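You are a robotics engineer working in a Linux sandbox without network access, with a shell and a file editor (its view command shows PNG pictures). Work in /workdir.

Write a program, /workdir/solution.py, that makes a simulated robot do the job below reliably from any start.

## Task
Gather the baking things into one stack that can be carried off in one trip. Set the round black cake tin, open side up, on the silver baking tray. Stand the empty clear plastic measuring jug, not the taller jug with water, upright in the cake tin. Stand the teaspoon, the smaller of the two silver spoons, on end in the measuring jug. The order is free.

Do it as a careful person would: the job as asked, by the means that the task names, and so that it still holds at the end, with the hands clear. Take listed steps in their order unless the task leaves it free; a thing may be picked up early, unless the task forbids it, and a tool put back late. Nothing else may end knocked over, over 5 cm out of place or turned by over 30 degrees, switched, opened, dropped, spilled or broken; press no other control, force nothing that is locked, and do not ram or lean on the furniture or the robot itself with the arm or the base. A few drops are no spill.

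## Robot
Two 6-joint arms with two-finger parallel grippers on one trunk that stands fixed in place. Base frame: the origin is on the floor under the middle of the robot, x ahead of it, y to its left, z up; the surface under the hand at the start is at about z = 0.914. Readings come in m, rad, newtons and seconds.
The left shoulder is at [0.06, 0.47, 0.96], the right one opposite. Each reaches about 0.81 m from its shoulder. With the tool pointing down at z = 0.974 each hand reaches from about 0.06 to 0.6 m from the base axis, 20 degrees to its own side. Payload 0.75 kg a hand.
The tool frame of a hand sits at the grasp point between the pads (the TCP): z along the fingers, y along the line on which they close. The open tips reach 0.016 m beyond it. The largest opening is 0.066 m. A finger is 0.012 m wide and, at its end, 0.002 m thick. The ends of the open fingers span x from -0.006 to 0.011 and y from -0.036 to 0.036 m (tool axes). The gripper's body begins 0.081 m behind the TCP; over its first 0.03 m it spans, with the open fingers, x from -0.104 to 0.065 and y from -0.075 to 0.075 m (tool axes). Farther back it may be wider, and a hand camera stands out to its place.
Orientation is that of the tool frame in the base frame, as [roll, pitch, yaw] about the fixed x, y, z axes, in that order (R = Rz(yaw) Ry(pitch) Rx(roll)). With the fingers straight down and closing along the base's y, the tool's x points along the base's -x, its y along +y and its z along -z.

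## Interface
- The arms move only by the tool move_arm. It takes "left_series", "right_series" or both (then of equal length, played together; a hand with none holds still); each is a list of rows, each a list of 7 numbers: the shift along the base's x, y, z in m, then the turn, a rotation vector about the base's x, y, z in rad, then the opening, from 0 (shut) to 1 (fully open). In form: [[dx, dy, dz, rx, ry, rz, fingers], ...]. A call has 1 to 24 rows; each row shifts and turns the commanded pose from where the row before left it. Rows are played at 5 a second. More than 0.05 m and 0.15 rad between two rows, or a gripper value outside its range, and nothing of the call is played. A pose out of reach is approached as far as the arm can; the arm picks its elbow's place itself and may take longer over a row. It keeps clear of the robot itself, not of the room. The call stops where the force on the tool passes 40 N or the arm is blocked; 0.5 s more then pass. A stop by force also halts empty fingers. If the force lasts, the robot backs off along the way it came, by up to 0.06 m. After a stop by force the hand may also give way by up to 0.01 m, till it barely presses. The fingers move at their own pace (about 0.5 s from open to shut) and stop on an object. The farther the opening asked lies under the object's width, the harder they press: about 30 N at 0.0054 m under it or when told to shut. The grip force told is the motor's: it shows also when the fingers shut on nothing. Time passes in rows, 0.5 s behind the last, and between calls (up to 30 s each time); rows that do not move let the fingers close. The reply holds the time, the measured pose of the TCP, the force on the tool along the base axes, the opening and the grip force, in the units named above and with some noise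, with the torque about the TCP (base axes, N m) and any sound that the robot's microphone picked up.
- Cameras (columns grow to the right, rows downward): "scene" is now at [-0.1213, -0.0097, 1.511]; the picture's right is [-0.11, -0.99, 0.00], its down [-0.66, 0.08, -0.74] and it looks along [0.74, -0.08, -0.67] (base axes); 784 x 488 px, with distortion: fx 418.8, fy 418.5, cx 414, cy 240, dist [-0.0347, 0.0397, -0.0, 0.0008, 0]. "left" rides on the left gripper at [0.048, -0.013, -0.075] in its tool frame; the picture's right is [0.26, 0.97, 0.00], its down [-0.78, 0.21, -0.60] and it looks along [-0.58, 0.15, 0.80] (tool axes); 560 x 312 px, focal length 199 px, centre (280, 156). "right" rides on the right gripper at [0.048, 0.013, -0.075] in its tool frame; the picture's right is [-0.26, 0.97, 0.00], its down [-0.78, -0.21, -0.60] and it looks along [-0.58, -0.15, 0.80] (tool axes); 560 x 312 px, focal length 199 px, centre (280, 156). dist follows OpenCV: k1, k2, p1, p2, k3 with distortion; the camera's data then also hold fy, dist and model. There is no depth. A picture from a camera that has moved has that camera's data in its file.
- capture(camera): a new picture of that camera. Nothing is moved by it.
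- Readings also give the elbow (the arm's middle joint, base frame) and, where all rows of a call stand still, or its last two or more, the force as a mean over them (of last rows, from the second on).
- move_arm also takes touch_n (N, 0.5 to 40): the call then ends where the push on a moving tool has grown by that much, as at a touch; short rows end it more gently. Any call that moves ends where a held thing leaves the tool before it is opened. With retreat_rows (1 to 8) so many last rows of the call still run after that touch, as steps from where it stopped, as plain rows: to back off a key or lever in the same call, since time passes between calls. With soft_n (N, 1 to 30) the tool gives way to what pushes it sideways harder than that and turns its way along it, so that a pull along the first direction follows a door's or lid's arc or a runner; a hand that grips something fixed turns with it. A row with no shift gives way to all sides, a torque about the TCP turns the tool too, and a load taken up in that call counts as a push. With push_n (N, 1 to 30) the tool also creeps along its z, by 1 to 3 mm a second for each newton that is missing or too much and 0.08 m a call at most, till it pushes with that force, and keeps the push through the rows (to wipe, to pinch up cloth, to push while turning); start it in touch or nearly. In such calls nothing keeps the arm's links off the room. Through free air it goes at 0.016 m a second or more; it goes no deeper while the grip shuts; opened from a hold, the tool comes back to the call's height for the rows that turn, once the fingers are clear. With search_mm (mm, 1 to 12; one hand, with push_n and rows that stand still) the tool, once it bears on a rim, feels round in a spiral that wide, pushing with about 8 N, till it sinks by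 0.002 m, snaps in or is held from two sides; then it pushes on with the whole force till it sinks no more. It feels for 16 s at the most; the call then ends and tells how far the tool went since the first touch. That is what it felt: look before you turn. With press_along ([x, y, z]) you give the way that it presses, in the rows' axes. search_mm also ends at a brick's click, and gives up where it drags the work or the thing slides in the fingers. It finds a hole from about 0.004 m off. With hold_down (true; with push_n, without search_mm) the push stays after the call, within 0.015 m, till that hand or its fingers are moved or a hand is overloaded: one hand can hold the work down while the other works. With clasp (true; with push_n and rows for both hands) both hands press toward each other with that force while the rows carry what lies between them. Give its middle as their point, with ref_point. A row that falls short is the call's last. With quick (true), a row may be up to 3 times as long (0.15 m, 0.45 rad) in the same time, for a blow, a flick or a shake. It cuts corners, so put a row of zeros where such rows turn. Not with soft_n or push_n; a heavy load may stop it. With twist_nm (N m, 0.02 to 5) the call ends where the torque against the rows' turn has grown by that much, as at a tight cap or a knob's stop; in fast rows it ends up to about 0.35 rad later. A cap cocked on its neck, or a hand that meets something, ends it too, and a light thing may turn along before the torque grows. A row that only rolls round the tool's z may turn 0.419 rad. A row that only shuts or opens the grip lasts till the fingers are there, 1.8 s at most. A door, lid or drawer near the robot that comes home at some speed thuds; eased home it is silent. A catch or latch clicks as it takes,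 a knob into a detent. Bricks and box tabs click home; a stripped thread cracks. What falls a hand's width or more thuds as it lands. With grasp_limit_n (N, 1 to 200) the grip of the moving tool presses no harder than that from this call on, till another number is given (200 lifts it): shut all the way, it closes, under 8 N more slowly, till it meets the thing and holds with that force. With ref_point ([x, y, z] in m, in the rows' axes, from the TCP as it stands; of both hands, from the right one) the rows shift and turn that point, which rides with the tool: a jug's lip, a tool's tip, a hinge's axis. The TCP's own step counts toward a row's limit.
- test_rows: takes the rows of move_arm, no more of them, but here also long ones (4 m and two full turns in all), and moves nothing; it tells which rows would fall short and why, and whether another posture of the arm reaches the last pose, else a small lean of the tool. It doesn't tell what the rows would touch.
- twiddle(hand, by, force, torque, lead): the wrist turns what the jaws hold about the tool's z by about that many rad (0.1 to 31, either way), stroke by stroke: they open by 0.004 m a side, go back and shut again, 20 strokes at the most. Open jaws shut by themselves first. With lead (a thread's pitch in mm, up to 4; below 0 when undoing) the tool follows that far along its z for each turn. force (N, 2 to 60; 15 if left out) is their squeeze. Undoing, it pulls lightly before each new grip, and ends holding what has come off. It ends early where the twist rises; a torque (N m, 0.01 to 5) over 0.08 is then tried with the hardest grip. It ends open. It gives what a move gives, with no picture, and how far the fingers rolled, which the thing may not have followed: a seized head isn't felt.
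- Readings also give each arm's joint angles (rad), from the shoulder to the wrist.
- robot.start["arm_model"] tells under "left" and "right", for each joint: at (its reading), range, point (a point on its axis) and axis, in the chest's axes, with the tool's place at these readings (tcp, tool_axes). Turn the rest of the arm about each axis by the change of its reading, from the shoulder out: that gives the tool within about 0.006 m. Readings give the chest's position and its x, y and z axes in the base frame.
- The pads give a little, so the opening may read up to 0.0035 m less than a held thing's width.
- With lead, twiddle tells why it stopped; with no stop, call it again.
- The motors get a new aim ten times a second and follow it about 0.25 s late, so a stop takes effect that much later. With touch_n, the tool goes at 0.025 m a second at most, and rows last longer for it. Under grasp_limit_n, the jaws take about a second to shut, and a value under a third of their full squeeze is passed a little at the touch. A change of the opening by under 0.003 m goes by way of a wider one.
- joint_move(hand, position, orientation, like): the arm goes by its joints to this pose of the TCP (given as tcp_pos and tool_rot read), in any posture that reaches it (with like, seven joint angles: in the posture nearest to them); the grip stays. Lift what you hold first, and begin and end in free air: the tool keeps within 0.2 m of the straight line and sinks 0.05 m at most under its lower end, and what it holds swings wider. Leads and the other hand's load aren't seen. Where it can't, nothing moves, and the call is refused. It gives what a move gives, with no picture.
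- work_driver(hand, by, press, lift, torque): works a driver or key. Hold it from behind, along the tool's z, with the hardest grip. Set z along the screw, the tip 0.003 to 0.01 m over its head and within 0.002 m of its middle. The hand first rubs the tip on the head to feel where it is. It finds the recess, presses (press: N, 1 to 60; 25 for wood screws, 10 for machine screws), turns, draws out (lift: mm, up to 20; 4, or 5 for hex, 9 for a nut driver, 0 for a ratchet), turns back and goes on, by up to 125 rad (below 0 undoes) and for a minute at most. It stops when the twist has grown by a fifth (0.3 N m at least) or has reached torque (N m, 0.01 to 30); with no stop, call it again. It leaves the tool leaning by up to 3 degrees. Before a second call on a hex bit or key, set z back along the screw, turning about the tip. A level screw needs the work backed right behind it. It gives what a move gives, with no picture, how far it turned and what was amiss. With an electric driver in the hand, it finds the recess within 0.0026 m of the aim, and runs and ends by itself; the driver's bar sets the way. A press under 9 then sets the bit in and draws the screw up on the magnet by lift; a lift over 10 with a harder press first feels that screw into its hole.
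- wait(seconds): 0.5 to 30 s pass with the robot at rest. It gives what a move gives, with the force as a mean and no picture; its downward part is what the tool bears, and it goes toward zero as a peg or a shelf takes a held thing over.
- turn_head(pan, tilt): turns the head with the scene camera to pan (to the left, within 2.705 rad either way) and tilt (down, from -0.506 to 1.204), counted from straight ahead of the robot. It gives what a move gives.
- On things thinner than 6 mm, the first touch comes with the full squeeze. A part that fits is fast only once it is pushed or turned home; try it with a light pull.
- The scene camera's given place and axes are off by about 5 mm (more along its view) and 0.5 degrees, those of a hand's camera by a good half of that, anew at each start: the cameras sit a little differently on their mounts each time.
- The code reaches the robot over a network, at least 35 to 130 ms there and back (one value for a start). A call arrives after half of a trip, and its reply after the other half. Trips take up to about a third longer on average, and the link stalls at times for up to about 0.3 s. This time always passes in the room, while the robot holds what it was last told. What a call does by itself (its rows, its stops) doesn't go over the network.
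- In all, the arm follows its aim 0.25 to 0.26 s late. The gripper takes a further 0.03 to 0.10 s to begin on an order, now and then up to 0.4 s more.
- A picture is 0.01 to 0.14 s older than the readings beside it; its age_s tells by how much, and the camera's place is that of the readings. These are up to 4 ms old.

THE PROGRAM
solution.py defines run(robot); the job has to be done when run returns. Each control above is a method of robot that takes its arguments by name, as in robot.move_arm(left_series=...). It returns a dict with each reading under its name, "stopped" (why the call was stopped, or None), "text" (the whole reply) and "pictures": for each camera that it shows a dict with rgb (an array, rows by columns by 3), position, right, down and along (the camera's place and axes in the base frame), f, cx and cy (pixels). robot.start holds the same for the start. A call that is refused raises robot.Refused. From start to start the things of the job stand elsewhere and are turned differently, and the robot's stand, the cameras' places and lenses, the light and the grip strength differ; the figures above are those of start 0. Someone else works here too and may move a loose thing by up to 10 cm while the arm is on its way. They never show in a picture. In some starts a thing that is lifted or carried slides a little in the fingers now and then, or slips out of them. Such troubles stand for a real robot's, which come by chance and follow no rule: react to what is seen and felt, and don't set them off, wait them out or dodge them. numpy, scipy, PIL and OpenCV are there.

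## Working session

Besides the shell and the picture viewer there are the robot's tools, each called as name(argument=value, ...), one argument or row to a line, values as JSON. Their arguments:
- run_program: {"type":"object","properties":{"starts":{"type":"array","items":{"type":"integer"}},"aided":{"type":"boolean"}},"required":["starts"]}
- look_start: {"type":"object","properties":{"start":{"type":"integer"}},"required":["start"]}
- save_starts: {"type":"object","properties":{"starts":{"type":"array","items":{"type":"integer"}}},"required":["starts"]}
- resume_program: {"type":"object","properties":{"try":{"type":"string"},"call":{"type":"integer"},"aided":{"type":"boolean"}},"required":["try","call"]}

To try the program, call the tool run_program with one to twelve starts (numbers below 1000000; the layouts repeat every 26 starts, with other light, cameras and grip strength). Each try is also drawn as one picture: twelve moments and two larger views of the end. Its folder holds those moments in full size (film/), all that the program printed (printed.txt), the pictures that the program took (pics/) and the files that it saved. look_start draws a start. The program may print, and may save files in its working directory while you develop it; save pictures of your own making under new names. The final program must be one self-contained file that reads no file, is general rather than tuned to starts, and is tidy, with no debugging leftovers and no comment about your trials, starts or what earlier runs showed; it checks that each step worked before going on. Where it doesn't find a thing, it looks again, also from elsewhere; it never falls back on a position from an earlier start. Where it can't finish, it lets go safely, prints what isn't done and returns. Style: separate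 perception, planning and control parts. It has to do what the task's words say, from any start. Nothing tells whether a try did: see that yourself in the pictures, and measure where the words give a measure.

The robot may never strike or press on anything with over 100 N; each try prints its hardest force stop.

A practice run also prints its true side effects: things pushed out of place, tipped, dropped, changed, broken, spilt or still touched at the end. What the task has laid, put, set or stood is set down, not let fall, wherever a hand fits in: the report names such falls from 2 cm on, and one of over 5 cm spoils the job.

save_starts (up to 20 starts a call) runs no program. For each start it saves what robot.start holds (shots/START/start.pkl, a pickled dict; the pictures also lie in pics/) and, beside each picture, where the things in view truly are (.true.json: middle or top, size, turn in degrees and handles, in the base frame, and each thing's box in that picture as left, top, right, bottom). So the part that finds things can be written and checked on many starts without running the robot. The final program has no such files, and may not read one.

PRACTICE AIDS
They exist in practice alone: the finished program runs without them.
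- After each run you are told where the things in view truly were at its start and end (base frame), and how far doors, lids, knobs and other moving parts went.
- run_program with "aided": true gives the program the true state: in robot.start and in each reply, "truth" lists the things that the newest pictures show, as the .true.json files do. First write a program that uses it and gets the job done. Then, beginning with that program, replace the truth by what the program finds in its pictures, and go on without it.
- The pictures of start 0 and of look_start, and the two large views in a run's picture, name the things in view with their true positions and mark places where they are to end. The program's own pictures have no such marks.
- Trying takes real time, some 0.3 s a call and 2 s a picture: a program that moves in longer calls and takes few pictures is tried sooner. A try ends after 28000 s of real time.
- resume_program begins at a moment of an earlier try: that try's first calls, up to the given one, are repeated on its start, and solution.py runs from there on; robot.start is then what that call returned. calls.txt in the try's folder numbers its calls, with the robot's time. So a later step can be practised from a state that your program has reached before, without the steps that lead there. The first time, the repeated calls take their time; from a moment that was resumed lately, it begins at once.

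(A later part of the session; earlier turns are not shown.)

```bash
cd /workdir && wc -l src/*.py dev/z_debug.py && cat src/a_base.py src/b_shapes.py
```

```text
   90 src/a_base.py
  128 src/b_shapes.py
  337 src/c_percep.py
  316 src/d_plan.py
  130 src/e_control.py
  262 src/f_task.py
   73 dev/z_debug.py
 1336 total
"""Stacks the cake tin on the baking tray, the measuring jug in the tin and the teaspoon in the jug."""
import copy
from collections import namedtuple

import numpy as np
import cv2
from scipy import ndimage
from scipy.spatial.transform import Rotation, Slerp

COUNTER_Z = 0.914
WORK_AREA = ((0.18, 0.88), (-0.66, 0.72))
UP = np.array([0.0, 0.0, 1.0])


# ============================== geometry ==============================

def turn(rotvec):
    return Rotation.from_rotvec(np.reshape(rotvec, (-1, 3))).as_matrix().reshape(np.shape(rotvec) + (3,))


def about(axis, angle):
    """Rotation matrices about a coordinate axis (0, 1 or 2) for one angle or many."""
    return turn(np.multiply.outer(angle, np.eye(3)[axis]))


def rotvec_of(matrix):
    return Rotation.from_matrix(matrix).as_rotvec()


def length(v):
    return np.linalg.norm(v, axis=-1)


def unit(v):
    return v / length(v)[..., None]


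def wrap(angle):
    return (angle + np.pi) % (2 * np.pi) - np.pi


def level(angle):
    """Horizontal unit vectors at the given bearings."""
    return np.stack([np.cos(angle), np.sin(angle), np.zeros(np.shape(angle))], -1)


def bearing(v):
    return np.arctan2(v[..., 1], v[..., 0])


def flat(v):
    return v * [1.0, 1.0, 0.0]


def grid(*axes):
    return np.stack(np.meshgrid(*axes, indexing="ij"), -1).reshape(-1, len(axes))


class Place:
    """A position with axes; for a thing that was seen, also how well its shape matched the picture."""

    def __init__(self, position, axes=None, match=0.0):
        self.position = np.array(position, float)
        self.axes = np.eye(3) if axes is None else axes
        self.match = match

    @property
    def yaw(self):
        return bearing(self.axes[:, 0])

    @property
    def tilt(self):
        return np.arccos(np.clip(self.axes[2, 2], -1, 1))

    def to_base(self, points):
        return self.position + np.asarray(points) @ self.axes.T

    def to_own(self, points):
        return (np.asarray(points) - self.position) @ self.axes

    def shifted(self, shift):
        return Place(self.position + shift, self.axes, self.match)

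    def relative(self, other):
        """The other place in this one's axes."""
        return Place(self.to_own(other.position), self.axes.T @ other.axes)

    def carrying(self, relative):
        """The inverse of relative."""
        return Place(self.to_base(relative.position), self.axes @ relative.axes)


# ============================== shapes ==============================
# A thing's own origin is the middle of its foot. A tint weighs the log colour channels so that
# the thing is brighter than the counter. An outline is given, for each eye point in own axes, as
# points, tangents, inward directions and visibility.

PALE = (-0.7, 0.0, 1.0)
DARK = (-1.0, 0.0, 0.5)


class Vessel:
    """An open, round, slightly tapered vessel."""

    def __init__(self, name, foot, top, rim, height, floor, clear):
        self.name, self.foot, self.top, self.rim = name, foot, top, rim
        self.height, self.floor, self.clear = height, floor, clear
        self.taper = (top - foot) / height
        self.tint = PALE if clear else DARK

    def radius(self, z):
        return self.foot + self.taper * z

    def outline(self, eyes, n):
        eyes = eyes[:, None, :]
        facing = bearing(eyes)
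        near_half = np.arccos(np.clip(self.radius(eyes[..., 2]) / np.maximum(length(flat(eyes)), 1e-6), -1, 1))
        around = np.linspace(-np.pi, np.pi, n, endpoint=False)
        out = level(facing + around)
        near = np.abs(around) < near_half
        rim_seen = np.abs(np.abs(around) - near_half) > 0.25 if self.clear else ~near
        parts = [(self.rim * out + self.height * UP, np.cross(UP, out), -UP - self.taper * out, rim_seen),
                 (self.foot * out + 0.003 * UP, np.cross(UP, out), UP + self.taper * out, near)]
        z = np.linspace(0.1, 0.9, n // 4 if self.clear else n // 10)[:, None] * self.height
        for side in (-1, 1):
            out = level(facing + side * near_half) + np.zeros_like(z)
            seen = np.broadcast_to(near_half > 0.3, out.shape[:2])
            parts.append((self.radius(z) * out + z * UP, UP + self.taper * out, -out, seen))
        return [np.concatenate(column, 1) for column in zip(*parts)]

    def hull(self):
        out = level(np.linspace(0, 2 * np.pi, 32))
        return np.concatenate([self.foot * out, self.rim * out + self.height * UP])

    def near_wall(self, eye):
        """The part of the wall that hides the inside from the eye, as flat pieces."""
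        half = np.arccos(min(self.rim / length(flat(eye)), 1))
        out = level(bearing(eye) + np.linspace(-half, half, 13))
        edges = np.stack([self.foot * out, self.rim * out + self.height * UP], 1)
        return np.concatenate([edges[:-1], edges[1:]], 1)


class Tray:
    """A shallow rectangle with round corners, its long side along x."""
    name, tint = "baking tray", PALE
    half, corner, height, floor = np.array([0.195, 0.135]), 0.02, 0.017, 0.004

    def outline(self, eyes, n):
        points, inward = [], []
        for out in level(np.arange(4) * np.pi / 2):
            along = np.cross(UP, out)
            span = np.abs(along[:2]) @ self.half - self.corner
            for s in np.linspace(-span, span, n // 4):
                points.append(out * (np.abs(out[:2]) @ self.half) + s * along + self.height * UP)
                inward.append(-out)
        columns = (np.array(points), np.cross(UP, inward), np.array(inward), np.ones(len(points), bool))
        return [np.broadcast_to(c, (len(eyes),) + c.shape) for c in columns]

    def hull(self):
        return grid([-self.half[0], self.half[0]], [-self.half[1], self.half[1]], [0.0, self.height])


class Spoon:
    """A spoon lying along x with its bowl at +x; scale 1 is the teaspoon."""
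    name = "teaspoon"

    def __init__(self, scale=1.0):
        self.scale = scale
        self.half_length = 0.07 * scale

    def arch(self, x):
        return self.scale * np.interp(x / self.scale, [-0.07, -0.05, 0.012, 0.028, 0.07], [0.003, 0.002, 0.012, 0.007, 0.008])

    def hull(self):
        return grid([-self.half_length, 0.0, self.half_length], [-0.015, 0.015], [0.0, 0.014])

    def pattern(self, spacing, blur):
        """Points on and around the spoon, and how much of it a blurred picture shows at each."""
        border = 0.01 + 2 * blur
        rows = int((0.015 * self.scale + border) / spacing)
        x, y = grid(np.arange(-self.half_length - border, self.half_length + border, spacing),
                    np.arange(-rows, rows + 1) * spacing).T / self.scale
        handle = np.maximum(np.abs(y) - np.interp(x, [-0.05, 0.01], [0.004, 0.0026]), np.abs(x + 0.02) - 0.05)
        u, v = (x - 0.047) / 0.023, y / 0.0145
        oval = np.hypot(u, v) + 1e-6
        bowl = (oval - 1) * oval / (np.hypot(u / 0.023, v / 0.0145) + 1e-4)
        outside = np.minimum(handle, bowl) * self.scale
        points = np.stack([x * self.scale, y * self.scale, self.arch(x * self.scale)], -1)
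        keep = outside < border
        return points[keep], 0.5 - 0.5 * np.tanh(outside[keep] / (1.2 * blur))


TIN = Vessel("cake tin", foot=0.100, top=0.102, rim=0.105, height=0.074, floor=0.004, clear=False)
JUG = Vessel("measuring jug", foot=0.0497, top=0.060, rim=0.059, height=0.145, floor=0.004, clear=True)
JUG_HANDLE = np.array([[0.066, 0, 0.132], [0.074, 0, 0.132], [0.082, 0, 0.132], [0.091, 0, 0.127]]
                      + [[0.096 - 0.005 * s, 0, 0.114 - 0.082 * s] for s in np.linspace(0, 1, 12)])
JUG_HANDLE_SECTION = (0.0045, 0.011)
TRAY = Tray()
TEASPOON, BIG_SPOON = Spoon(), Spoon(1.35)
SPOON_BOWL = np.array([0.047, 0.0, 0.008])

MAX_OPENING = 0.066
TIP_REACH = 0.016


def finger_corners(side, width):
    """Corners of one finger in tool axes."""
    return np.array([[0.002 + sign * x, side * (width / 2 + y), z]
                     for z, x, thick in ((0.018, 0.005, 0.003), (-0.042, 0.028, 0.028), (-0.06, 0.022, 0.028))
                     for sign in (-1, 1) for y in (0, thick)])


# The gripper behind its fingers, as groups of points in tool axes: rails, camera, bracket and wrist.
GRIPPER_BODY = [grid([-0.03, 0.0, 0.026], np.linspace(-0.075, 0.075, 7), [-0.07, -0.095]),
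                np.concatenate([grid([0.026, 0.04, 0.062], [-0.022, 0, 0.022], [-0.078]), grid([0.05], [-0.022, 0.022], [-0.066])]),
                np.concatenate([grid([x], [-0.025, 0, 0.025], [z]) for x, z in (
                    (-0.04, -0.08), (-0.065, -0.105), (-0.087, -0.099), (-0.108, -0.092), (-0.118, -0.115), (-0.07, -0.132))]),
                grid([-0.036, 0.036], [-0.036, 0.036], np.linspace(-0.11, -0.23, 5))]
```

```bash
cd /workdir && cat src/e_control.py src/f_task.py
```

```text
# ============================== control ==============================

class Arm:
    """One arm. Its pose is kept in the scene camera's frame: the reading less the error seen last."""

    def __init__(self, robot, side):
        self.robot, self.side = robot, side
        self.kin = Kinematics(robot.start, side)
        self.opening = MAX_OPENING
        self.load = None
        self.forget_error()
        self.read(robot.start)

    def read(self, reply):
        self.reading = Place(reply[f"{self.side}_tcp_pos"], Rotation.from_euler("xyz", reply[f"{self.side}_tool_rot"]).as_matrix())
        self.width = reply[f"{self.side}_grip_width"]

    @property
    def tool(self):
        return Place(self.reading.position - self.shift_error, self.reading.axes @ self.turn_error.T)

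    @property
    def holding(self):
        return self.opening == 0 and self.width > 0.001

    @property
    def carried(self):
        """Points on what the hand carries, in tool axes."""
        return self.load.place.to_base(self.load.shape.hull()) if self.load else np.zeros((0, 3))

    def align(self, seen, known):
        """Takes the reading's error from a thing that the hand camera has at seen and that stands at known;
        tells whether that error is small enough to be believed."""
        tool = known.carrying(seen.relative(self.tool))
        if length(self.reading.position - tool.position) > 0.035:
            return False
        self.shift_error, self.turn_error = self.reading.position - tool.position, tool.axes.T @ self.reading.axes
        return True

    def forget_error(self):
        self.shift_error, self.turn_error = np.zeros(3), np.eye(3)

    def look(self):
        view = View(self.robot.capture(camera=self.side)["pictures"][self.side])
        camera = self.tool.carrying(self.reading.relative(Place(view.position, view.axes)))
        view.position, view.axes = camera.position, camera.axes
        return view.without([self.tool.to_base(finger_corners(side, self.width)) for side in (-1, 1)], 8)

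    def play(self, rows, **options):
        """Plays rows of shifts and turns; tells why they were stopped, if they were."""
        rows = [[*map(float, row), self.opening / MAX_OPENING] for row in rows]
        for i in range(0, len(rows), 24):
            try:
                reply = self.robot.move_arm(**{f"{self.side}_series": rows[i:i + 24]}, **options)
            except self.robot.Refused as refusal:
                raise Setback(str(refusal)) from refusal
            self.read(reply)
            if reply["stopped"]:
                return reply["stopped"]
        return None

    def rows_through(self, poses, step, spin, ease=True):
        """Rows that pass through the poses at up to step metres and spin radians each, easing in and out."""
        poses = [self.tool] + list(poses)
        positions, turns = np.array([p.position for p in poses]), Rotation.from_matrix([p.axes for p in poses])
        spans = np.maximum(length(np.diff(positions, axis=0)) / step, (turns[1:] * turns[:-1].inv()).magnitude() / spin)
        marks = np.concatenate([[0], np.cumsum(spans + 1e-6)])
        pace = np.ones(int(np.ceil(marks[-1])))
        if ease:
            pace = np.concatenate([[0.5], pace[1:], [0.5]])
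        times = np.minimum(np.concatenate([[0], np.cumsum(pace)]) * marks[-1] / pace.sum(), marks[-1])
        positions = np.stack([np.interp(times, marks, column) for column in positions.T], 1)
        turns = Slerp(marks, turns)(times)
        positions[1:] = self.kin.within_reach(positions[1:] + self.shift_error, turns[1:].as_matrix() @ self.turn_error) - self.shift_error
        return np.hstack([np.diff(positions, axis=0), (turns[1:] * turns[:-1].inv()).as_rotvec()])

    def move(self, *poses, step=0.03, spin=0.12):
        stopped = self.play(self.rows_through(poses, step, spin))
        if self.load and not self.holding:
            raise Setback(f"the {self.load.shape.name} is not in the fingers")
        if stopped:
            raise Setback(stopped)

    def settle(self, pose, step=0.015, tolerance=0.004):
        """Moves to a pose and takes up what the soft joints leave of the way."""
        for _ in range(3):
            if length(pose.position - self.tool.position) < tolerance and length(rotvec_of(pose.axes @ self.tool.axes.T)) < 0.06:
                return
            self.move(pose, step=step)
        if length(pose.position - self.tool.position) > tolerance + 0.012:
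            raise Setback(f"the {self.side} hand did not get where it was sent")

    def travel(self, goal, things):
        step, spin = (0.03, 0.11) if self.load else (0.045, 0.14)
        self.move(*plan_travel(self.kin, self.tool, goal, things, self.carried), step=step, spin=spin)

    def set_opening(self, opening):
        self.opening = opening
        self.play([np.zeros(6)])

    def touch_down(self, pose):
        """Goes down through pose until the fingertips meet the surface."""
        bottom = pose.shifted(-0.016 * UP)
        for force in (4, 7, 12):
            stopped = self.play(self.rows_through([bottom], 0.004, 0.05, ease=False), touch_n=force)
            # The joints' friction reads as a touch too, so one far above the surface does not count.
            if not stopped or self.tool.position[2] - pose.position[2] < 0.008:
                return

    def shut_on_surface(self):
        """Shuts the fingers with their tips kept lightly on the surface, so that they catch a flat thing."""
        self.opening = 0.02
        self.play([[0, 0, -0.003, 0, 0, 0]] * 2)
        self.set_opening(0)

    def rise(self, way, step=0.015):
        """Shifts the tool by way, and again if the soft joints leave it much too low."""
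        goal = self.tool.shifted(way)
        for _ in range(3):
            self.move(goal, step=step)
            if self.tool.position[2] > goal.position[2] - 0.018:
                return

    def let_go(self, opening, way):
        """Opens the fingers and draws them away."""
        self.load = None
        self.set_opening(opening)
        self.rise(way)


# ============================== the job ==============================

# What a hand carries: its shape, its place in tool axes, and where it was taken from.
Load = namedtuple("Load", "shape place source")

HEAD_POSES = [(0.0, 0.8), (0.4, 0.75), (-0.4, 0.75)]
GOOD_MATCH = {TIN: 0.5, TRAY: 0.5, JUG: 0.3, TEASPOON: 0.7}
MAX_ROUNDS = 8


class Job:
    def __init__(self, robot):
        self.robot = robot
        self.arms = [Arm(robot, "left"), Arm(robot, "right")]
        self.things = {}
        self.head_pose = None
        self.scene_error = np.zeros(3)
        self.spoon_let_go = False

    def arms_by_reach(self, position):
        return sorted(self.arms, key=lambda arm: length(position - arm.kin.shoulder))

    def other(self, arm):
        return self.arms[1 - self.arms.index(arm)]

    # ---------- looking ----------

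    def turn_head(self, pose):
        if pose != self.head_pose:
            self.robot.turn_head(pan=pose[0], tilt=pose[1])
            self.head_pose = pose

    def scene(self):
        view = View(self.robot.capture(camera="scene")["pictures"]["scene"])
        view.position -= self.scene_error
        return view.without([solid for arm in self.arms for solid in arm.kin.solids(arm.tool, arm.width)], 5)

    def hand_view(self, arm):
        other = self.other(arm)
        return arm.look().without(other.kin.solids(other.tool, other.width), 5)

    def aim(self, arm, target, distance, heading, lean):
        arm.travel(plan_look(arm.kin, target, distance, heading, lean, self.things, arm.carried), self.things)

    def sight(self, arm, shape):
        """A view from the arm's hand, with the arm's reading put right by a thing whose place is known."""
        known, view = self.things[shape], self.hand_view(arm)
        seen = find_from_hand(view, shape, known, arm.tool.position)
        if seen.match < 0.5 or not arm.align(seen, known):
            return None
        camera = known.carrying(seen.relative(Place(view.position, view.axes)))
        view.position, view.axes = camera.position, camera.axes
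        return view

    def rest(self):
        for arm in self.arms:
            arm.forget_error()
            goal = plan_rest(arm.kin)
            if length(goal.position - arm.tool.position) > 0.05:
                arm.opening = MAX_OPENING
                arm.travel(goal, self.things)

    def viewpoints(self):
        """Views of the counter: from the head first, then from the head turned and from the hands."""
        self.rest()
        for pose in HEAD_POSES:
            self.turn_head(pose)
            yield self.scene()

    def survey(self):
        """Finds the tin, the tray and the jug."""
        for view in self.viewpoints():
            tin = find_vessel(view, TIN)
            tray = find_tray(past(view, TIN, tin))
            error = (tray.position[2] - COUNTER_Z) * UP
            self.scene_error += error
            view.position -= error
            tray = tray.shifted(-error)
            tin = find_vessel(view, TIN, COUNTER_Z + TRAY.floor * stands_on_tray(tin, tray), tin.position, 0.015)
            found = {TRAY: tray, TIN: tin, JUG: find_jug(view, tin)}
            missing = [shape.name for shape, place in found.items() if place.match < GOOD_MATCH[shape]]
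            if not missing:
                self.things = found
                return view
        raise Setback(f"the {missing[0]} was not found")

    # ---------- tin and jug ----------

    def pinch(self, arm, vessel, grip):
        source = self.things[vessel]
        pick = source.carrying(grip)
        self.aim(arm, source.position + 0.5 * vessel.height * UP, 0.27, bearing(-pick.axes[:, 0]), 0.25)
        self.sight(arm, vessel)
        arm.travel(pick.shifted(way_out(pick.axes, vessel, 0.035)), self.things)
        now = find_vessel(self.scene(), vessel, source.position[2], source.position, 0.12)
        if length(flat(now.position - source.position)) > 0.008:
            raise Setback(f"the {vessel.name} has been moved")
        arm.settle(pick)
        arm.set_opening(0)
        if not arm.holding:
            raise Setback(f"the {vessel.name} was not gripped")
        gripped = fit_outline([self.scene()], vessel, source, (0.006, 0.006, 0.001, 0.03, 0.03, 0.12), pivot=arm.tool.position,
                              reaches=(10, 8, 6, 4, 3, 2, 2))
        arm.load = Load(vessel, arm.tool.relative(gripped), source)

    def check_load(self, arm, views, play):
        """Measures how the vessel hangs from the fingers now."""
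        vessel, tcp = arm.load.shape, arm.tool.position
        held = find_held(views, vessel, arm.tool.carrying(arm.load.place), tcp, play)
        if held.match < 0.7 * GOOD_MATCH[vessel]:
            raise Setback(f"the {vessel.name} does not show in the hand")
        if vessel is JUG:
            held = with_handle(views, held, 0.7)
        arm.load = arm.load._replace(place=arm.tool.relative(held))
        return held

    def lift(self, arm):
        before = arm.load.place
        arm.settle(arm.tool.shifted(0.045 * UP), tolerance=0.015)
        held = self.check_load(arm, [self.scene()], 0.002)
        if arm.load.place.to_own(np.zeros(3))[2] - before.to_own(np.zeros(3))[2] > 0.012 or held.tilt > 0.3:
            raise Setback(f"the {arm.load.shape.name} slid in the fingers")
        return held

    def set_down(self, arm, support, middle):
        """Lowers the vessel onto its support in stages, each from a new look at both."""
        vessel, observer = arm.load.shape, self.other(arm)
        spot = self.things[support].to_own(middle)
        if vessel is JUG:
            self.aim(observer, middle + 0.06 * UP, 0.33, -1.3 * np.sign(observer.kin.shoulder[1]), 0.5)
        strokes = 0
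        for _ in range(8):
            views = [self.scene()]
            self.follow(support, past(views[0], vessel, arm.tool.carrying(arm.load.place)))
            if vessel is JUG:
                views = [into_tin(view, self.things[TIN]) for view in views + [self.sight(observer, TIN)] if view]
            held = self.check_load(arm, views, 0.01)
            target = Place(seat(vessel, self.things[support].to_base(spot), held.yaw), about(2, held.yaw))
            low, gap = target.carrying(held.relative(arm.tool)), held.position[2] - target.position[2]
            aside = length(flat(target.position - held.position))
            if gap > support.height + 0.005 and aside > 0.012:
                arm.settle(low.shifted(min(gap, support.height + 0.025) * UP), tolerance=0.007)
            elif gap > 0.035:
                arm.move(low.shifted(min(gap, support.height + 0.01) * UP), low.shifted(0.018 * UP), step=0.012)
            elif strokes == 0 or gap > 0.006 * strokes:
                arm.move(low.shifted(-0.003 * UP), step=0.005)
                strokes += 1
            else:
                self.things[vessel] = target
                arm.let_go(0.05, way_out(arm.tool.axes, vessel, 0.04))
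                return
        raise Setback(f"the {vessel.name} did not come to stand")

    def follow(self, shape, view):
        """Keeps up with a support that may have been moved."""
        known = self.things[shape]
        now = find_tray(view, known.position, 0.12) if shape is TRAY else find_vessel(view, shape, known.position[2], known.position, 0.12)
        if now.match > GOOD_MATCH[shape] and length(flat(now.position - known.position)) > 0.006:
            self.things[shape] = now.shifted((known.position - now.position) * UP)

    def transfer(self, vessel, support, middles):
        arm = self.arms_by_reach(self.things[vessel].position)[0]
        plan = plan_transfer(arm.kin, vessel, middles, self.things)
        self.pinch(arm, vessel, plan.grip)
        held = self.lift(arm)
        arm.move(*plan_carry(vessel, held, arm.tool, plan))
        self.set_down(arm, support, plan.middle)

    # ---------- teaspoon ----------

    def take_spoon(self, arm, spoon):
        arm.opening = SPOON_OPENING
        self.aim(arm, spoon.position, 0.19, spoon.yaw + np.pi, -0.45)
        seen = find_teaspoon(self.hand_view(arm), spoon.to_base(SPOON_BOWL), 0.05)
        if seen.match < GOOD_MATCH[TEASPOON]:
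            raise Setback("the teaspoon is not where it was seen")
        grip = plan_spoon_grip(arm.kin, spoon, self.things)
        arm.travel(seen.carrying(grip).shifted(0.045 * UP), self.things)
        arm.settle(seen.carrying(grip).shifted(0.032 * UP), step=0.008, tolerance=0.006)
        seen = find_teaspoon_handle(self.hand_view(arm), seen)
        if seen.match < 0.6:
            raise Setback("the teaspoon is not under the fingers")
        arm.settle(seen.carrying(grip).shifted(0.016 * UP), step=0.006)
        arm.touch_down(seen.carrying(grip))
        arm.shut_on_surface()
        if not arm.holding:
            raise Setback("the teaspoon was not gripped")
        spoon = squared(seen, arm.tool)
        arm.load = Load(TEASPOON, arm.tool.relative(spoon), spoon)
        arm.rise(0.045 * UP, step=0.012)

    def stand_spoon(self, view):
        self.before = view
        for shape, place in self.things.items():
            view = past(view, shape, place)
        spoon = find_teaspoon(view)
        arm, jug = self.arms_by_reach(spoon.position)[0], self.things[JUG]
        self.take_spoon(arm, spoon)
        insertion = plan_insertion(arm.kin, arm.load.place, self.things)
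        self.aim(arm, self.things[TIN].position + 0.04 * UP, 0.34, bearing(jug.position - arm.kin.shoulder), 0.5)
        self.sight(arm, TIN)
        arm.travel(insertion.above, self.things)
        halfway = Place(0.7 * insertion.inside.position + 0.3 * insertion.above.position,
                        turn(0.3 * rotvec_of(insertion.above.axes @ insertion.inside.axes.T)) @ insertion.inside.axes)
        arm.settle(halfway, tolerance=0.008)
        arm.move(insertion.inside, step=0.007)
        arm.let_go(0.02, 0.04 * (UP - arm.tool.axes[:, 2]))
        self.spoon_let_go = True

    # ---------- the whole ----------

    def recover(self):
        """Puts back what is still held and takes the hands out of the way."""
        for arm in self.arms:
            if arm.load and arm.holding:
                back = arm.load.source.carrying(arm.load.place.relative(Place(np.zeros(3))))
                if length(flat(back.position - arm.tool.position)) > 0.05:
                    rise = max(back.position[2] + CARRY_HEIGHT.get(arm.load.shape, 0.28) - arm.tool.position[2], 0)
                    arm.move(arm.tool.shifted(rise * UP))
                    arm.travel(back.shifted(0.04 * UP), {s: p for s, p in self.things.items() if s is not arm.load.shape})
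                arm.settle(back.shifted(0.015 * UP), tolerance=0.008)
                arm.move(back, step=0.005)
            if length(plan_rest(arm.kin).position - arm.tool.position) > 0.05:
                arm.let_go(max(arm.opening, SPOON_OPENING), way_out(arm.tool.axes, TIN, 0.03))

    def next_step(self):
        """Looks at the scene and does the first thing that is missing; tells whether all was done already."""
        view = self.survey()
        tray, tin, jug = (self.things[shape] for shape in (TRAY, TIN, JUG))
        jug_shoulder = self.arms_by_reach(jug.position)[0].kin.shoulder
        if not stands_on_tray(tin, tray):
            self.transfer(TIN, TRAY, plan_tin_places(tray, jug_shoulder))
        elif not stands_in_tin(jug, tin):
            self.transfer(JUG, TIN, plan_jug_places(tin, jug_shoulder))
        elif not self.spoon_let_go:
            self.stand_spoon(view)
        else:
            spoon_evidence(self.before, view, jug)
            return True
        return False

    def work(self):
        for _ in range(MAX_ROUNDS):
            try:
                if self.next_step():
                    return
            except Setback:
                self.recover()


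def stands_on_tray(tin, tray):
    return bool(np.all(np.abs(tray.to_own(tin.position)[:2]) < TRAY.half - TIN.foot - 0.009))


def stands_in_tin(jug, tin):
    return length(flat(jug.position - tin.position)) < 0.055


def run(robot):
    Job(robot).work()
```

```bash
cd /workdir && cat src/d_plan.py
```

```text
# ============================== planning ==============================

class Setback(Exception):
    """A step did not go as planned; the scene has to be looked at afresh."""


def tool_axes(heading, lean=0.0, bank=0.0):
    """Fingers down and camera toward heading; lean swings the fingers that way, bank to the left of it."""
    return about(2, heading) @ about(0, bank) @ about(1, -np.asarray(lean)) @ np.diag([-1.0, 1.0, -1.0])


def apply(axes, vectors):
    return np.einsum("...ij,...j->...i", axes, vectors)


def gripper_points(width):
    """Points on the fingers and on the body of the gripper, in tool axes."""
    edges = np.concatenate([finger_corners(side, width).reshape(3, 4, 3) for side in (-1, 1)], 1)
    fingers = np.concatenate([edges[0] + s * (edges[1] - edges[0]) for s in np.linspace(0, 1, 7)] + [edges[2]])
    return fingers, np.concatenate(GRIPPER_BODY)


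def riding(positions, axes, points):
    """Where points given in tool axes lie for each tool pose."""
    return positions[..., None, :] + points @ np.swapaxes(axes, -1, -2)


class Kinematics:
    """Closed-form model of one arm. A posture is the swivel, the slopes of upper arm and forearm,
    and the twist, bend and roll of the wrist."""

    def __init__(self, start, side):
        model = start["arm_model"][side]
        joints = np.array(model["point"])
        self.shoulder = joints[1] + np.array(start["chest position"])
        self.upper, self.fore = length(joints[3] - joints[1]), length(joints[5] - joints[3])
        self.hand = length(np.array(model["tcp"]) - joints[5])
        self.bend_limit, self.roll_limit = model["range"][5][1], model["range"][6][1]

    def wrist(self, position, axes):
        return position - self.hand * axes[..., 2] - self.shoulder

    def posture(self, position, axes):
        wrist = self.wrist(position, axes)
        a, b, span = self.upper, self.fore, length(wrist)
        rise = np.arcsin(wrist[..., 2] / span)
        upper = rise + np.arccos(np.clip((a * a + span * span - b * b) / (2 * a * span), -1, 1))
        fore = rise - np.arccos(np.clip((b * b + span * span - a * a) / (2 * b * span), -1, 1))
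        m = np.swapaxes(about(2, bearing(wrist)) @ about(1, np.pi / 2 - fore), -1, -2) @ axes
        return np.stack([bearing(wrist), upper, fore, bearing(m[..., 2]), np.arccos(np.clip(m[..., 2, 2], -1, 1)),
                         np.arctan2(m[..., 2, 1], -m[..., 2, 0])], -1)

    def pose(self, posture):
        swivel, upper, fore, twist, bend, roll = np.moveaxis(posture, -1, 0)
        axes = about(2, swivel) @ about(1, np.pi / 2 - fore) @ about(2, twist) @ about(1, bend) @ about(2, roll)
        out = self.upper * np.cos(upper) + self.fore * np.cos(fore)
        up = self.upper * np.sin(upper) + self.fore * np.sin(fore)
        return self.shoulder + out[..., None] * level(swivel) + up[..., None] * UP + self.hand * axes[..., 2], axes

    def strain(self, position, axes):
        """0 for a pose well inside the arm's ranges, 1 at the edge of what it can do."""
        wrist = self.wrist(position, axes)
        twist, bend, roll = np.moveaxis(self.posture(position, axes)[..., 3:], -1, 0)
        bend_limit = self.bend_limit - 0.45 * np.clip(-np.cos(roll), 0, 1)  # the bracket meets the forearm
        return np.maximum(0, np.max([
            (length(wrist) - self.upper - self.fore + 0.07) / 0.052, (0.15 - length(flat(wrist))) / 0.08,
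            (bend - bend_limit + 0.3) / 0.23, (0.45 - bend) / 0.3,
            (np.abs(roll) - self.roll_limit + 0.2) / 0.13, (np.abs(twist) - 2.0) / 0.7], 0))

    def within_reach(self, position, axes):
        """The positions, drawn in toward the shoulder where the elbow would be straight."""
        wrist = self.wrist(position, axes)
        farthest = np.sqrt(np.maximum((self.upper + self.fore - 0.009) ** 2 - wrist[..., 2] ** 2, 0))
        return position - unit(flat(wrist)) * np.maximum(length(flat(wrist)) - farthest, 0)[..., None]

    def solids(self, tool, width):
        """Convex solids that cover the arm, for masking it out of pictures."""
        swivel, upper = self.posture(tool.position, tool.axes)[:2]
        elbow = self.shoulder + self.upper * (np.cos(upper) * level(swivel) + np.sin(upper) * UP)
        wrist = self.shoulder + self.wrist(tool.position, tool.axes)
        ball = 0.05 * unit(grid(*[[-1, 1e-6, 1]] * 3))
        links = [np.concatenate([a + ball, b + ball]) for a, b in ((self.shoulder, elbow), (elbow, wrist))]
        return links + [tool.to_base(part) for part in GRIPPER_BODY + [finger_corners(side, width) for side in (-1, 1)]]


def effort(strain):
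    return 2 * strain ** 3 + 20 * np.maximum(strain - 1, 0)


def crowding(distance, wanted):
    """Cost of a clearance that is smaller than wanted."""
    return 4 * np.maximum(1 - distance / wanted, 0) ** 2


def solid_distance(own, shape):
    """Distance of points, given in a thing's own axes, from that thing taken as solid."""
    above = own[..., 2] - shape.height
    if shape is TRAY:
        beside = np.max(np.abs(own[..., :2]) - shape.half, -1)
    else:
        beside = length(flat(own)) - shape.rim
    distance = np.hypot(np.maximum(above, 0), np.maximum(beside, 0)) + np.minimum(np.maximum(above, beside), 0)
    return np.minimum(distance, handle_distance(own)) if shape is JUG else distance


def wall_distance(own, vessel):
    z = np.clip(own[..., 2], 0, vessel.height)
    return np.hypot(length(flat(own)) - vessel.radius(z) + 0.0015, own[..., 2] - z) - 0.0015


def handle_distance(own):
    return length(own - np.clip(own, [0.055, -0.011, 0.025], [0.101, 0.011, 0.137]))


def clearance(points, things):
    """The smallest distance of each set of points from the things, a dict of shapes and their places."""
    distances = [solid_distance(place.to_own(points), shape).min(-1) for shape, place in things.items()]
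    return np.min(distances + [np.ones(points.shape[:-2])], 0)


def plan_travel(kin, start, goal, things, carried):
    """Tool poses along a sweep of the joints, arched as far as the gripper and the carried points need."""
    a, b = kin.posture(start.position, start.axes), kin.posture(goal.position, goal.axes)
    s = np.linspace(0, 1, 61)
    arches = np.arange(0, 0.61, 0.05)
    postures = a + s[:, None] * (b - a) + np.multiply.outer(np.outer(arches, np.sin(np.pi * s).clip(0) ** 0.7), [0, 1, 1, 0, 0, 0])
    positions, axes = kin.pose(postures)
    points = riding(positions, axes, np.concatenate([*gripper_points(MAX_OPENING), carried]))
    room = np.minimum(clearance(points, things), points[..., 2].min(-1) - COUNTER_Z - 0.03)
    wanted = np.minimum(0.045, np.minimum(room[:, :1] + 0.15 * s, room[:, -1:] + 0.15 * s[::-1]))
    best = np.argmin(np.max(wanted - room, 1) + 0.02 * arches)
    return [Place(p, r) for p, r in zip(positions[best], axes[best])]


def plan_rest(kin):
    """A pose out at the arm's own side, where it hides nothing from the scene camera."""
    swivel = 0.6 * np.sign(kin.shoulder[1])
    return Place(kin.shoulder + 0.22 * level(swivel) + 0.25 * UP, tool_axes(swivel, 0.15))


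def plan_look(kin, target, distance, heading, lean, things, carried):
    """A tool pose from which the hand camera sees target between the fingertips, or past them if they are shut."""
    sight = np.array([-0.18, 0, 0.98] if len(carried) else [-0.36, 0, 0.93])
    swing, leans, far = grid(np.radians(np.arange(-180, 180, 10)), np.arange(-0.5, 0.9, 0.05), [0.85, 1.0, 1.15, 1.3]).T
    axes = tool_axes(heading + swing, leans)
    positions = target - apply(axes, np.array([0.048, 0, -0.075]) + np.outer(far * distance, sight))
    points = riding(positions, axes, np.concatenate([*gripper_points(MAX_OPENING), carried]))
    room = np.minimum(clearance(points, things), points[..., 2].min(-1) - COUNTER_Z - 0.02)
    best = np.argmin(effort(kin.strain(positions, axes)) + 3 * crowding(room, 0.035)
                     + 0.5 * swing ** 2 + 2 * (leans - lean) ** 2 + 5 * (far - 1) ** 2)
    return Place(positions[best], axes[best])


def pinch_poses(vessel, depth, around, side, lean):
    """Tool poses, from the vessel's foot, that pinch its wall depth below the rim at the bearing around."""
    heading = around - side * np.pi / 2
    z = vessel.height - depth
    ahead = 0.45 * depth * np.tan(lean)  # centres the leaning pads on the curved wall
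    positions = (vessel.radius(z) - 0.001) * level(around) + ahead[..., None] * level(heading) + z * UP
    return positions, tool_axes(heading, lean, -side * np.arctan(vessel.taper))


def tipped(positions, axes, angle):
    """Tool poses swung about the origin so that the fingers point farther up."""
    swing = turn(-np.asarray(angle)[..., None] * unit(flat(axes[..., 1])))
    return apply(swing, positions), swing @ axes


Transfer = namedtuple("Transfer", "grip middle yaw tipping")
PINCH_DEPTH = {TIN: 0.028, JUG: 0.021}
CARRY_HEIGHT = {TIN: 0.045, JUG: TIN.height + 0.04}


def seat(vessel, middle, yaw):
    """Where the foot goes for a place centred on middle: the jug's body and handle get the same room."""
    return middle - (0.022 if vessel is JUG else 0.0) * level(yaw)


def way_out(axes, vessel, room):
    """The shift that takes pinching fingers up and back until their tips have so much room above the rim."""
    way = UP - axes[..., 2]
    return way / way[..., 2:] * (PINCH_DEPTH[vessel] + TIP_REACH + room)


def jug_place_cost(kin, feet, yaw, tin):
    """The jug needs room in the tin; the hand that brings the spoon needs it near, with the handle out of the way."""
    extent = np.maximum(length(flat(feet - tin.position)) + JUG.radius(TIN.height), length(flat(feet + 0.101 * level(yaw) - tin.position)))
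    return (3 * crowding(TIN.foot - extent, 0.021) + effort(np.maximum(length(flat(feet - kin.shoulder)) - 0.57, 0) / 0.075)
            + 0.3 * crowding(np.abs(wrap(yaw - bearing(kin.shoulder - feet))), 0.9))


def plan_transfer(kin, vessel, middles, things):
    """Chooses how to pinch a vessel, on which of the middles to set it down (the first is the best),
    how it is turned there, and how far to tip it on the way. The grip is the tool in the vessel's axes."""
    source = things[vessel]
    around, side, lean = grid(np.radians(np.arange(-180, 180, 10)), [-1, 1], np.arange(0, 0.95, 0.1)).T
    offsets, own_axes = pinch_poses(vessel, PINCH_DEPTH[vessel], around, side, lean)
    picks, axes = source.to_base(offsets), source.axes @ own_axes
    fingers, body = (riding(picks, axes, part) for part in gripper_points(MAX_OPENING))
    points = np.concatenate([fingers, body], 1)
    strain = np.max([kin.strain(picks + shift, axes) for shift in (0, 0.04 * UP, way_out(axes, vessel, 0.03))], 0)
    cost = (effort(strain) + 1.5 * lean ** 3 + 0.1 * kin.posture(picks, axes)[:, 5] ** 2
            + crowding(clearance(points, {s: p for s, p in things.items() if s is not vessel}), 0.02)
            + crowding(wall_distance(source.to_own(body), vessel).min(-1), 0.012))
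    if vessel is JUG:
        cost += (crowding(handle_distance(source.to_own(points)).min(-1), 0.02)
                 + 3 * crowding(np.abs(around), 1.1) + 3 * crowding(np.pi - np.abs(around), 1.1))
    pick, which, swing, tipping = grid(np.argsort(cost)[:150], range(len(middles)), np.radians(np.arange(-120, 121, 10)),
                                       [0, 0.1, 0.2, 0.3] if vessel is JUG else [0]).T
    pick, middle, yaw = pick.astype(int), middles[which.astype(int)], source.yaw + swing
    feet = seat(vessel, middle, yaw)
    low, low_axes = apply(about(2, yaw), offsets[pick]), about(2, yaw) @ own_axes[pick]
    high, high_axes = tipped(low, low_axes, tipping)
    far_strain = np.max([kin.strain(feet + low, low_axes), kin.strain(feet + low + way_out(low_axes, vessel, 0.02), low_axes),
                         kin.strain(feet + high + np.outer(CARRY_HEIGHT[vessel] + 0.06 * tipping, UP), high_axes)], 0)
    cost = cost[pick] + effort(far_strain) + 0.1 * swing ** 2 + 4 * tipping + 0.12 * which ** 2
    if vessel is JUG:
        cost += jug_place_cost(kin, feet, yaw, things[TIN])
    best = np.argmin(cost)
    if max(strain[pick[best]], far_strain[best]) > 1.2:
        raise Setback(f"the {vessel.name} or its place is out of reach")
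    return Transfer(Place(offsets[pick[best]], own_axes[pick[best]]), middle[best], yaw[best], tipping[best])


def plan_carry(vessel, held, tool, transfer):
    """Tool poses that level the held vessel, raise it before it nears its place and bring it above that place."""
    grip = held.relative(tool)
    foot = seat(vessel, transfer.middle, transfer.yaw)
    start = Place(held.position, about(2, held.yaw)).carrying(grip)
    offset, axes = tipped(about(2, transfer.yaw) @ grip.position, about(2, transfer.yaw) @ grip.axes, transfer.tipping)
    end = Place(foot + offset + (CARRY_HEIGHT[vessel] + 0.06 * transfer.tipping) * UP, axes)
    share = max(1 - 0.25 / (length(flat(foot - held.position)) + 1e-6), 0) if vessel is JUG else 0.0
    raised = Place(flat(start.position + share * (end.position - start.position)) + end.position[2] * UP,
                   turn(share * rotvec_of(end.axes @ start.axes.T)) @ start.axes)
    return raised, end


def plan_tin_places(tray, jug_shoulder):
    """Places for the tin along the tray: from its middle, or what the arm with the jug reaches, toward the robot."""
    shoulder = flat(tray.to_own(jug_shoulder))
    along, across = np.clip([1.4, 0.4] * (length(shoulder) - np.array([0.6, 0.64])), 0, [0.06, 0.008])
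    return tray.to_base(grid(np.sign(shoulder[0]) * np.arange(along, 0.061, 0.015), [np.sign(shoulder[1]) * across], [TRAY.floor]))


def plan_jug_places(tin, shoulder):
    """Places for the jug: from the tin's middle a little toward the arm."""
    return tin.position + TIN.floor * UP + np.outer([0, 0.008, 0.016], unit(flat(shoulder - tin.position)))


SPOON_OPENING = 0.038
SPOON_GRIP = np.array([-0.045, 0.0, 0.003])
SPOON_TIP = np.array([TEASPOON.half_length, 0.0, 0.008])
SPOON_END = np.array([-TEASPOON.half_length, 0.0, 0.003])
FINGERTIPS = np.array([0.001, 0.0, TIP_REACH])

Insertion = namedtuple("Insertion", "above inside cost")


def plan_insertion(kin, held, things):
    """Tool poses above and in the jug for a spoon that lies at held in tool axes. It ends on its bowl's tip,
    slanting a little the way the fingers point."""
    jug, side = things[JUG], np.sign(held.axes[0, 0])
    upright = np.arccos(held.axes[2, 0])
    swing, slant, ahead, gap = grid(np.arange(-1.5, 1.6, 0.25), np.arange(0, 0.51, 0.07), np.arange(-0.028, 0.02, 0.007),
                                    [0.005, 0.009, 0.013, 0.018, 0.026, 0.036]).T
    pointing = bearing(jug.position - kin.shoulder) + swing
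    axes = tool_axes(pointing + np.pi * (side < 0), side * (upright - slant))
    feet = jug.position + ahead[:, None] * level(pointing) + np.outer(JUG.floor + gap, UP)
    positions = feet - axes @ held.to_base(SPOON_TIP)
    points = riding(positions, axes, np.concatenate(gripper_points(0.014)))
    own = jug.to_own(points)
    room = np.min([wall_distance(own, JUG).min(-1), handle_distance(own).min(-1), clearance(points, {TIN: things[TIN]}),
                   JUG.top - 0.009 - length(flat(jug.to_own(positions + axes @ held.to_base(SPOON_END))))], 0)
    strain = np.maximum(kin.strain(positions, axes), kin.strain(positions + 0.015 * UP, axes))
    cost = (effort(strain) + 3 * crowding(room, 0.01) + (gap / 0.011) ** 2 + 0.3 * swing ** 2 + 8 * (slant - 0.25) ** 2
            + (ahead / 0.025) ** 2 + 100 * ((strain > 1.2) | (room < 0.002)))
    best = np.argmin(cost)
    tipping = np.arange(0, 0.8, 0.05)
    high, high_axes = tipped(positions[best] - feet[best], axes[best], side * tipping)
    high = high + flat(feet[best]) + (jug.position[2] + JUG.height + 0.04) * UP
    first = np.argmin(effort(kin.strain(high, high_axes)) + 2 * tipping)
    return Insertion(Place(high[first], high_axes[first]), Place(positions[best], axes[best]), cost[best])


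def squared(spoon, tool):
    """The spoon as fingers that close on its handle leave it: between their tips and along their pads."""
    along = np.cross(tool.axes[:, 1], UP)
    axes = about(2, bearing(along * np.sign(along @ spoon.axes[:, 0])))
    tips = tool.to_base(FINGERTIPS)
    return Place(tips - axes @ [spoon.to_own(tips)[0], 0, SPOON_GRIP[2]], axes)


def plan_spoon_grip(kin, spoon, things):
    """The tool, in the spoon's axes, with its fingertips on the surface either side of the handle. It leans
    so that the fingers point toward the bowl, which lets the spoon hang deep in the jug."""
    skew, options = np.arange(-0.8, 0.81, 0.05), []
    bowls = spoon.to_base(SPOON_GRIP) + level(spoon.yaw + skew)[:, None] * np.array([[0.05], [0.08], [0.11]])
    for side, lean in grid([1, -1], np.arange(0.3, 0.71, 0.1)):
        axes = tool_axes(spoon.yaw + np.pi * (side > 0) + skew, -side * lean)
        positions = spoon.to_base(SPOON_GRIP) - axes @ FINGERTIPS
        fingers, body = (riding(positions, axes, part) for part in gripper_points(SPOON_OPENING))
        strain = np.maximum(kin.strain(positions, axes), kin.strain(positions + 0.035 * UP, axes))
        room = np.min([clearance(body, things), clearance(fingers, things) + 0.01, body[..., 2].min(-1) - COUNTER_Z - 0.006], 0)
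        cost = (effort(strain) + 3 * crowding(room, 0.025) + (10 + 20 * crowding(clearance(bowls, things), 0.025)) * skew ** 2
                + 100 * ((strain > 1.15) | (room < 0.008)))
        best = np.argmin(cost)
        if cost[best] < 100:
            tool = Place(positions[best], axes[best])
            insertion = plan_insertion(kin, tool.relative(squared(spoon, tool)), things)
            options.append((cost[best] + 3 * (side < 0) + insertion.cost, tool))
    cost, tool = min(options, key=lambda option: option[0], default=(100, None))
    if cost >= 100:
        raise Setback("the teaspoon cannot be gripped so that it goes into the jug")
    return spoon.relative(tool)
```

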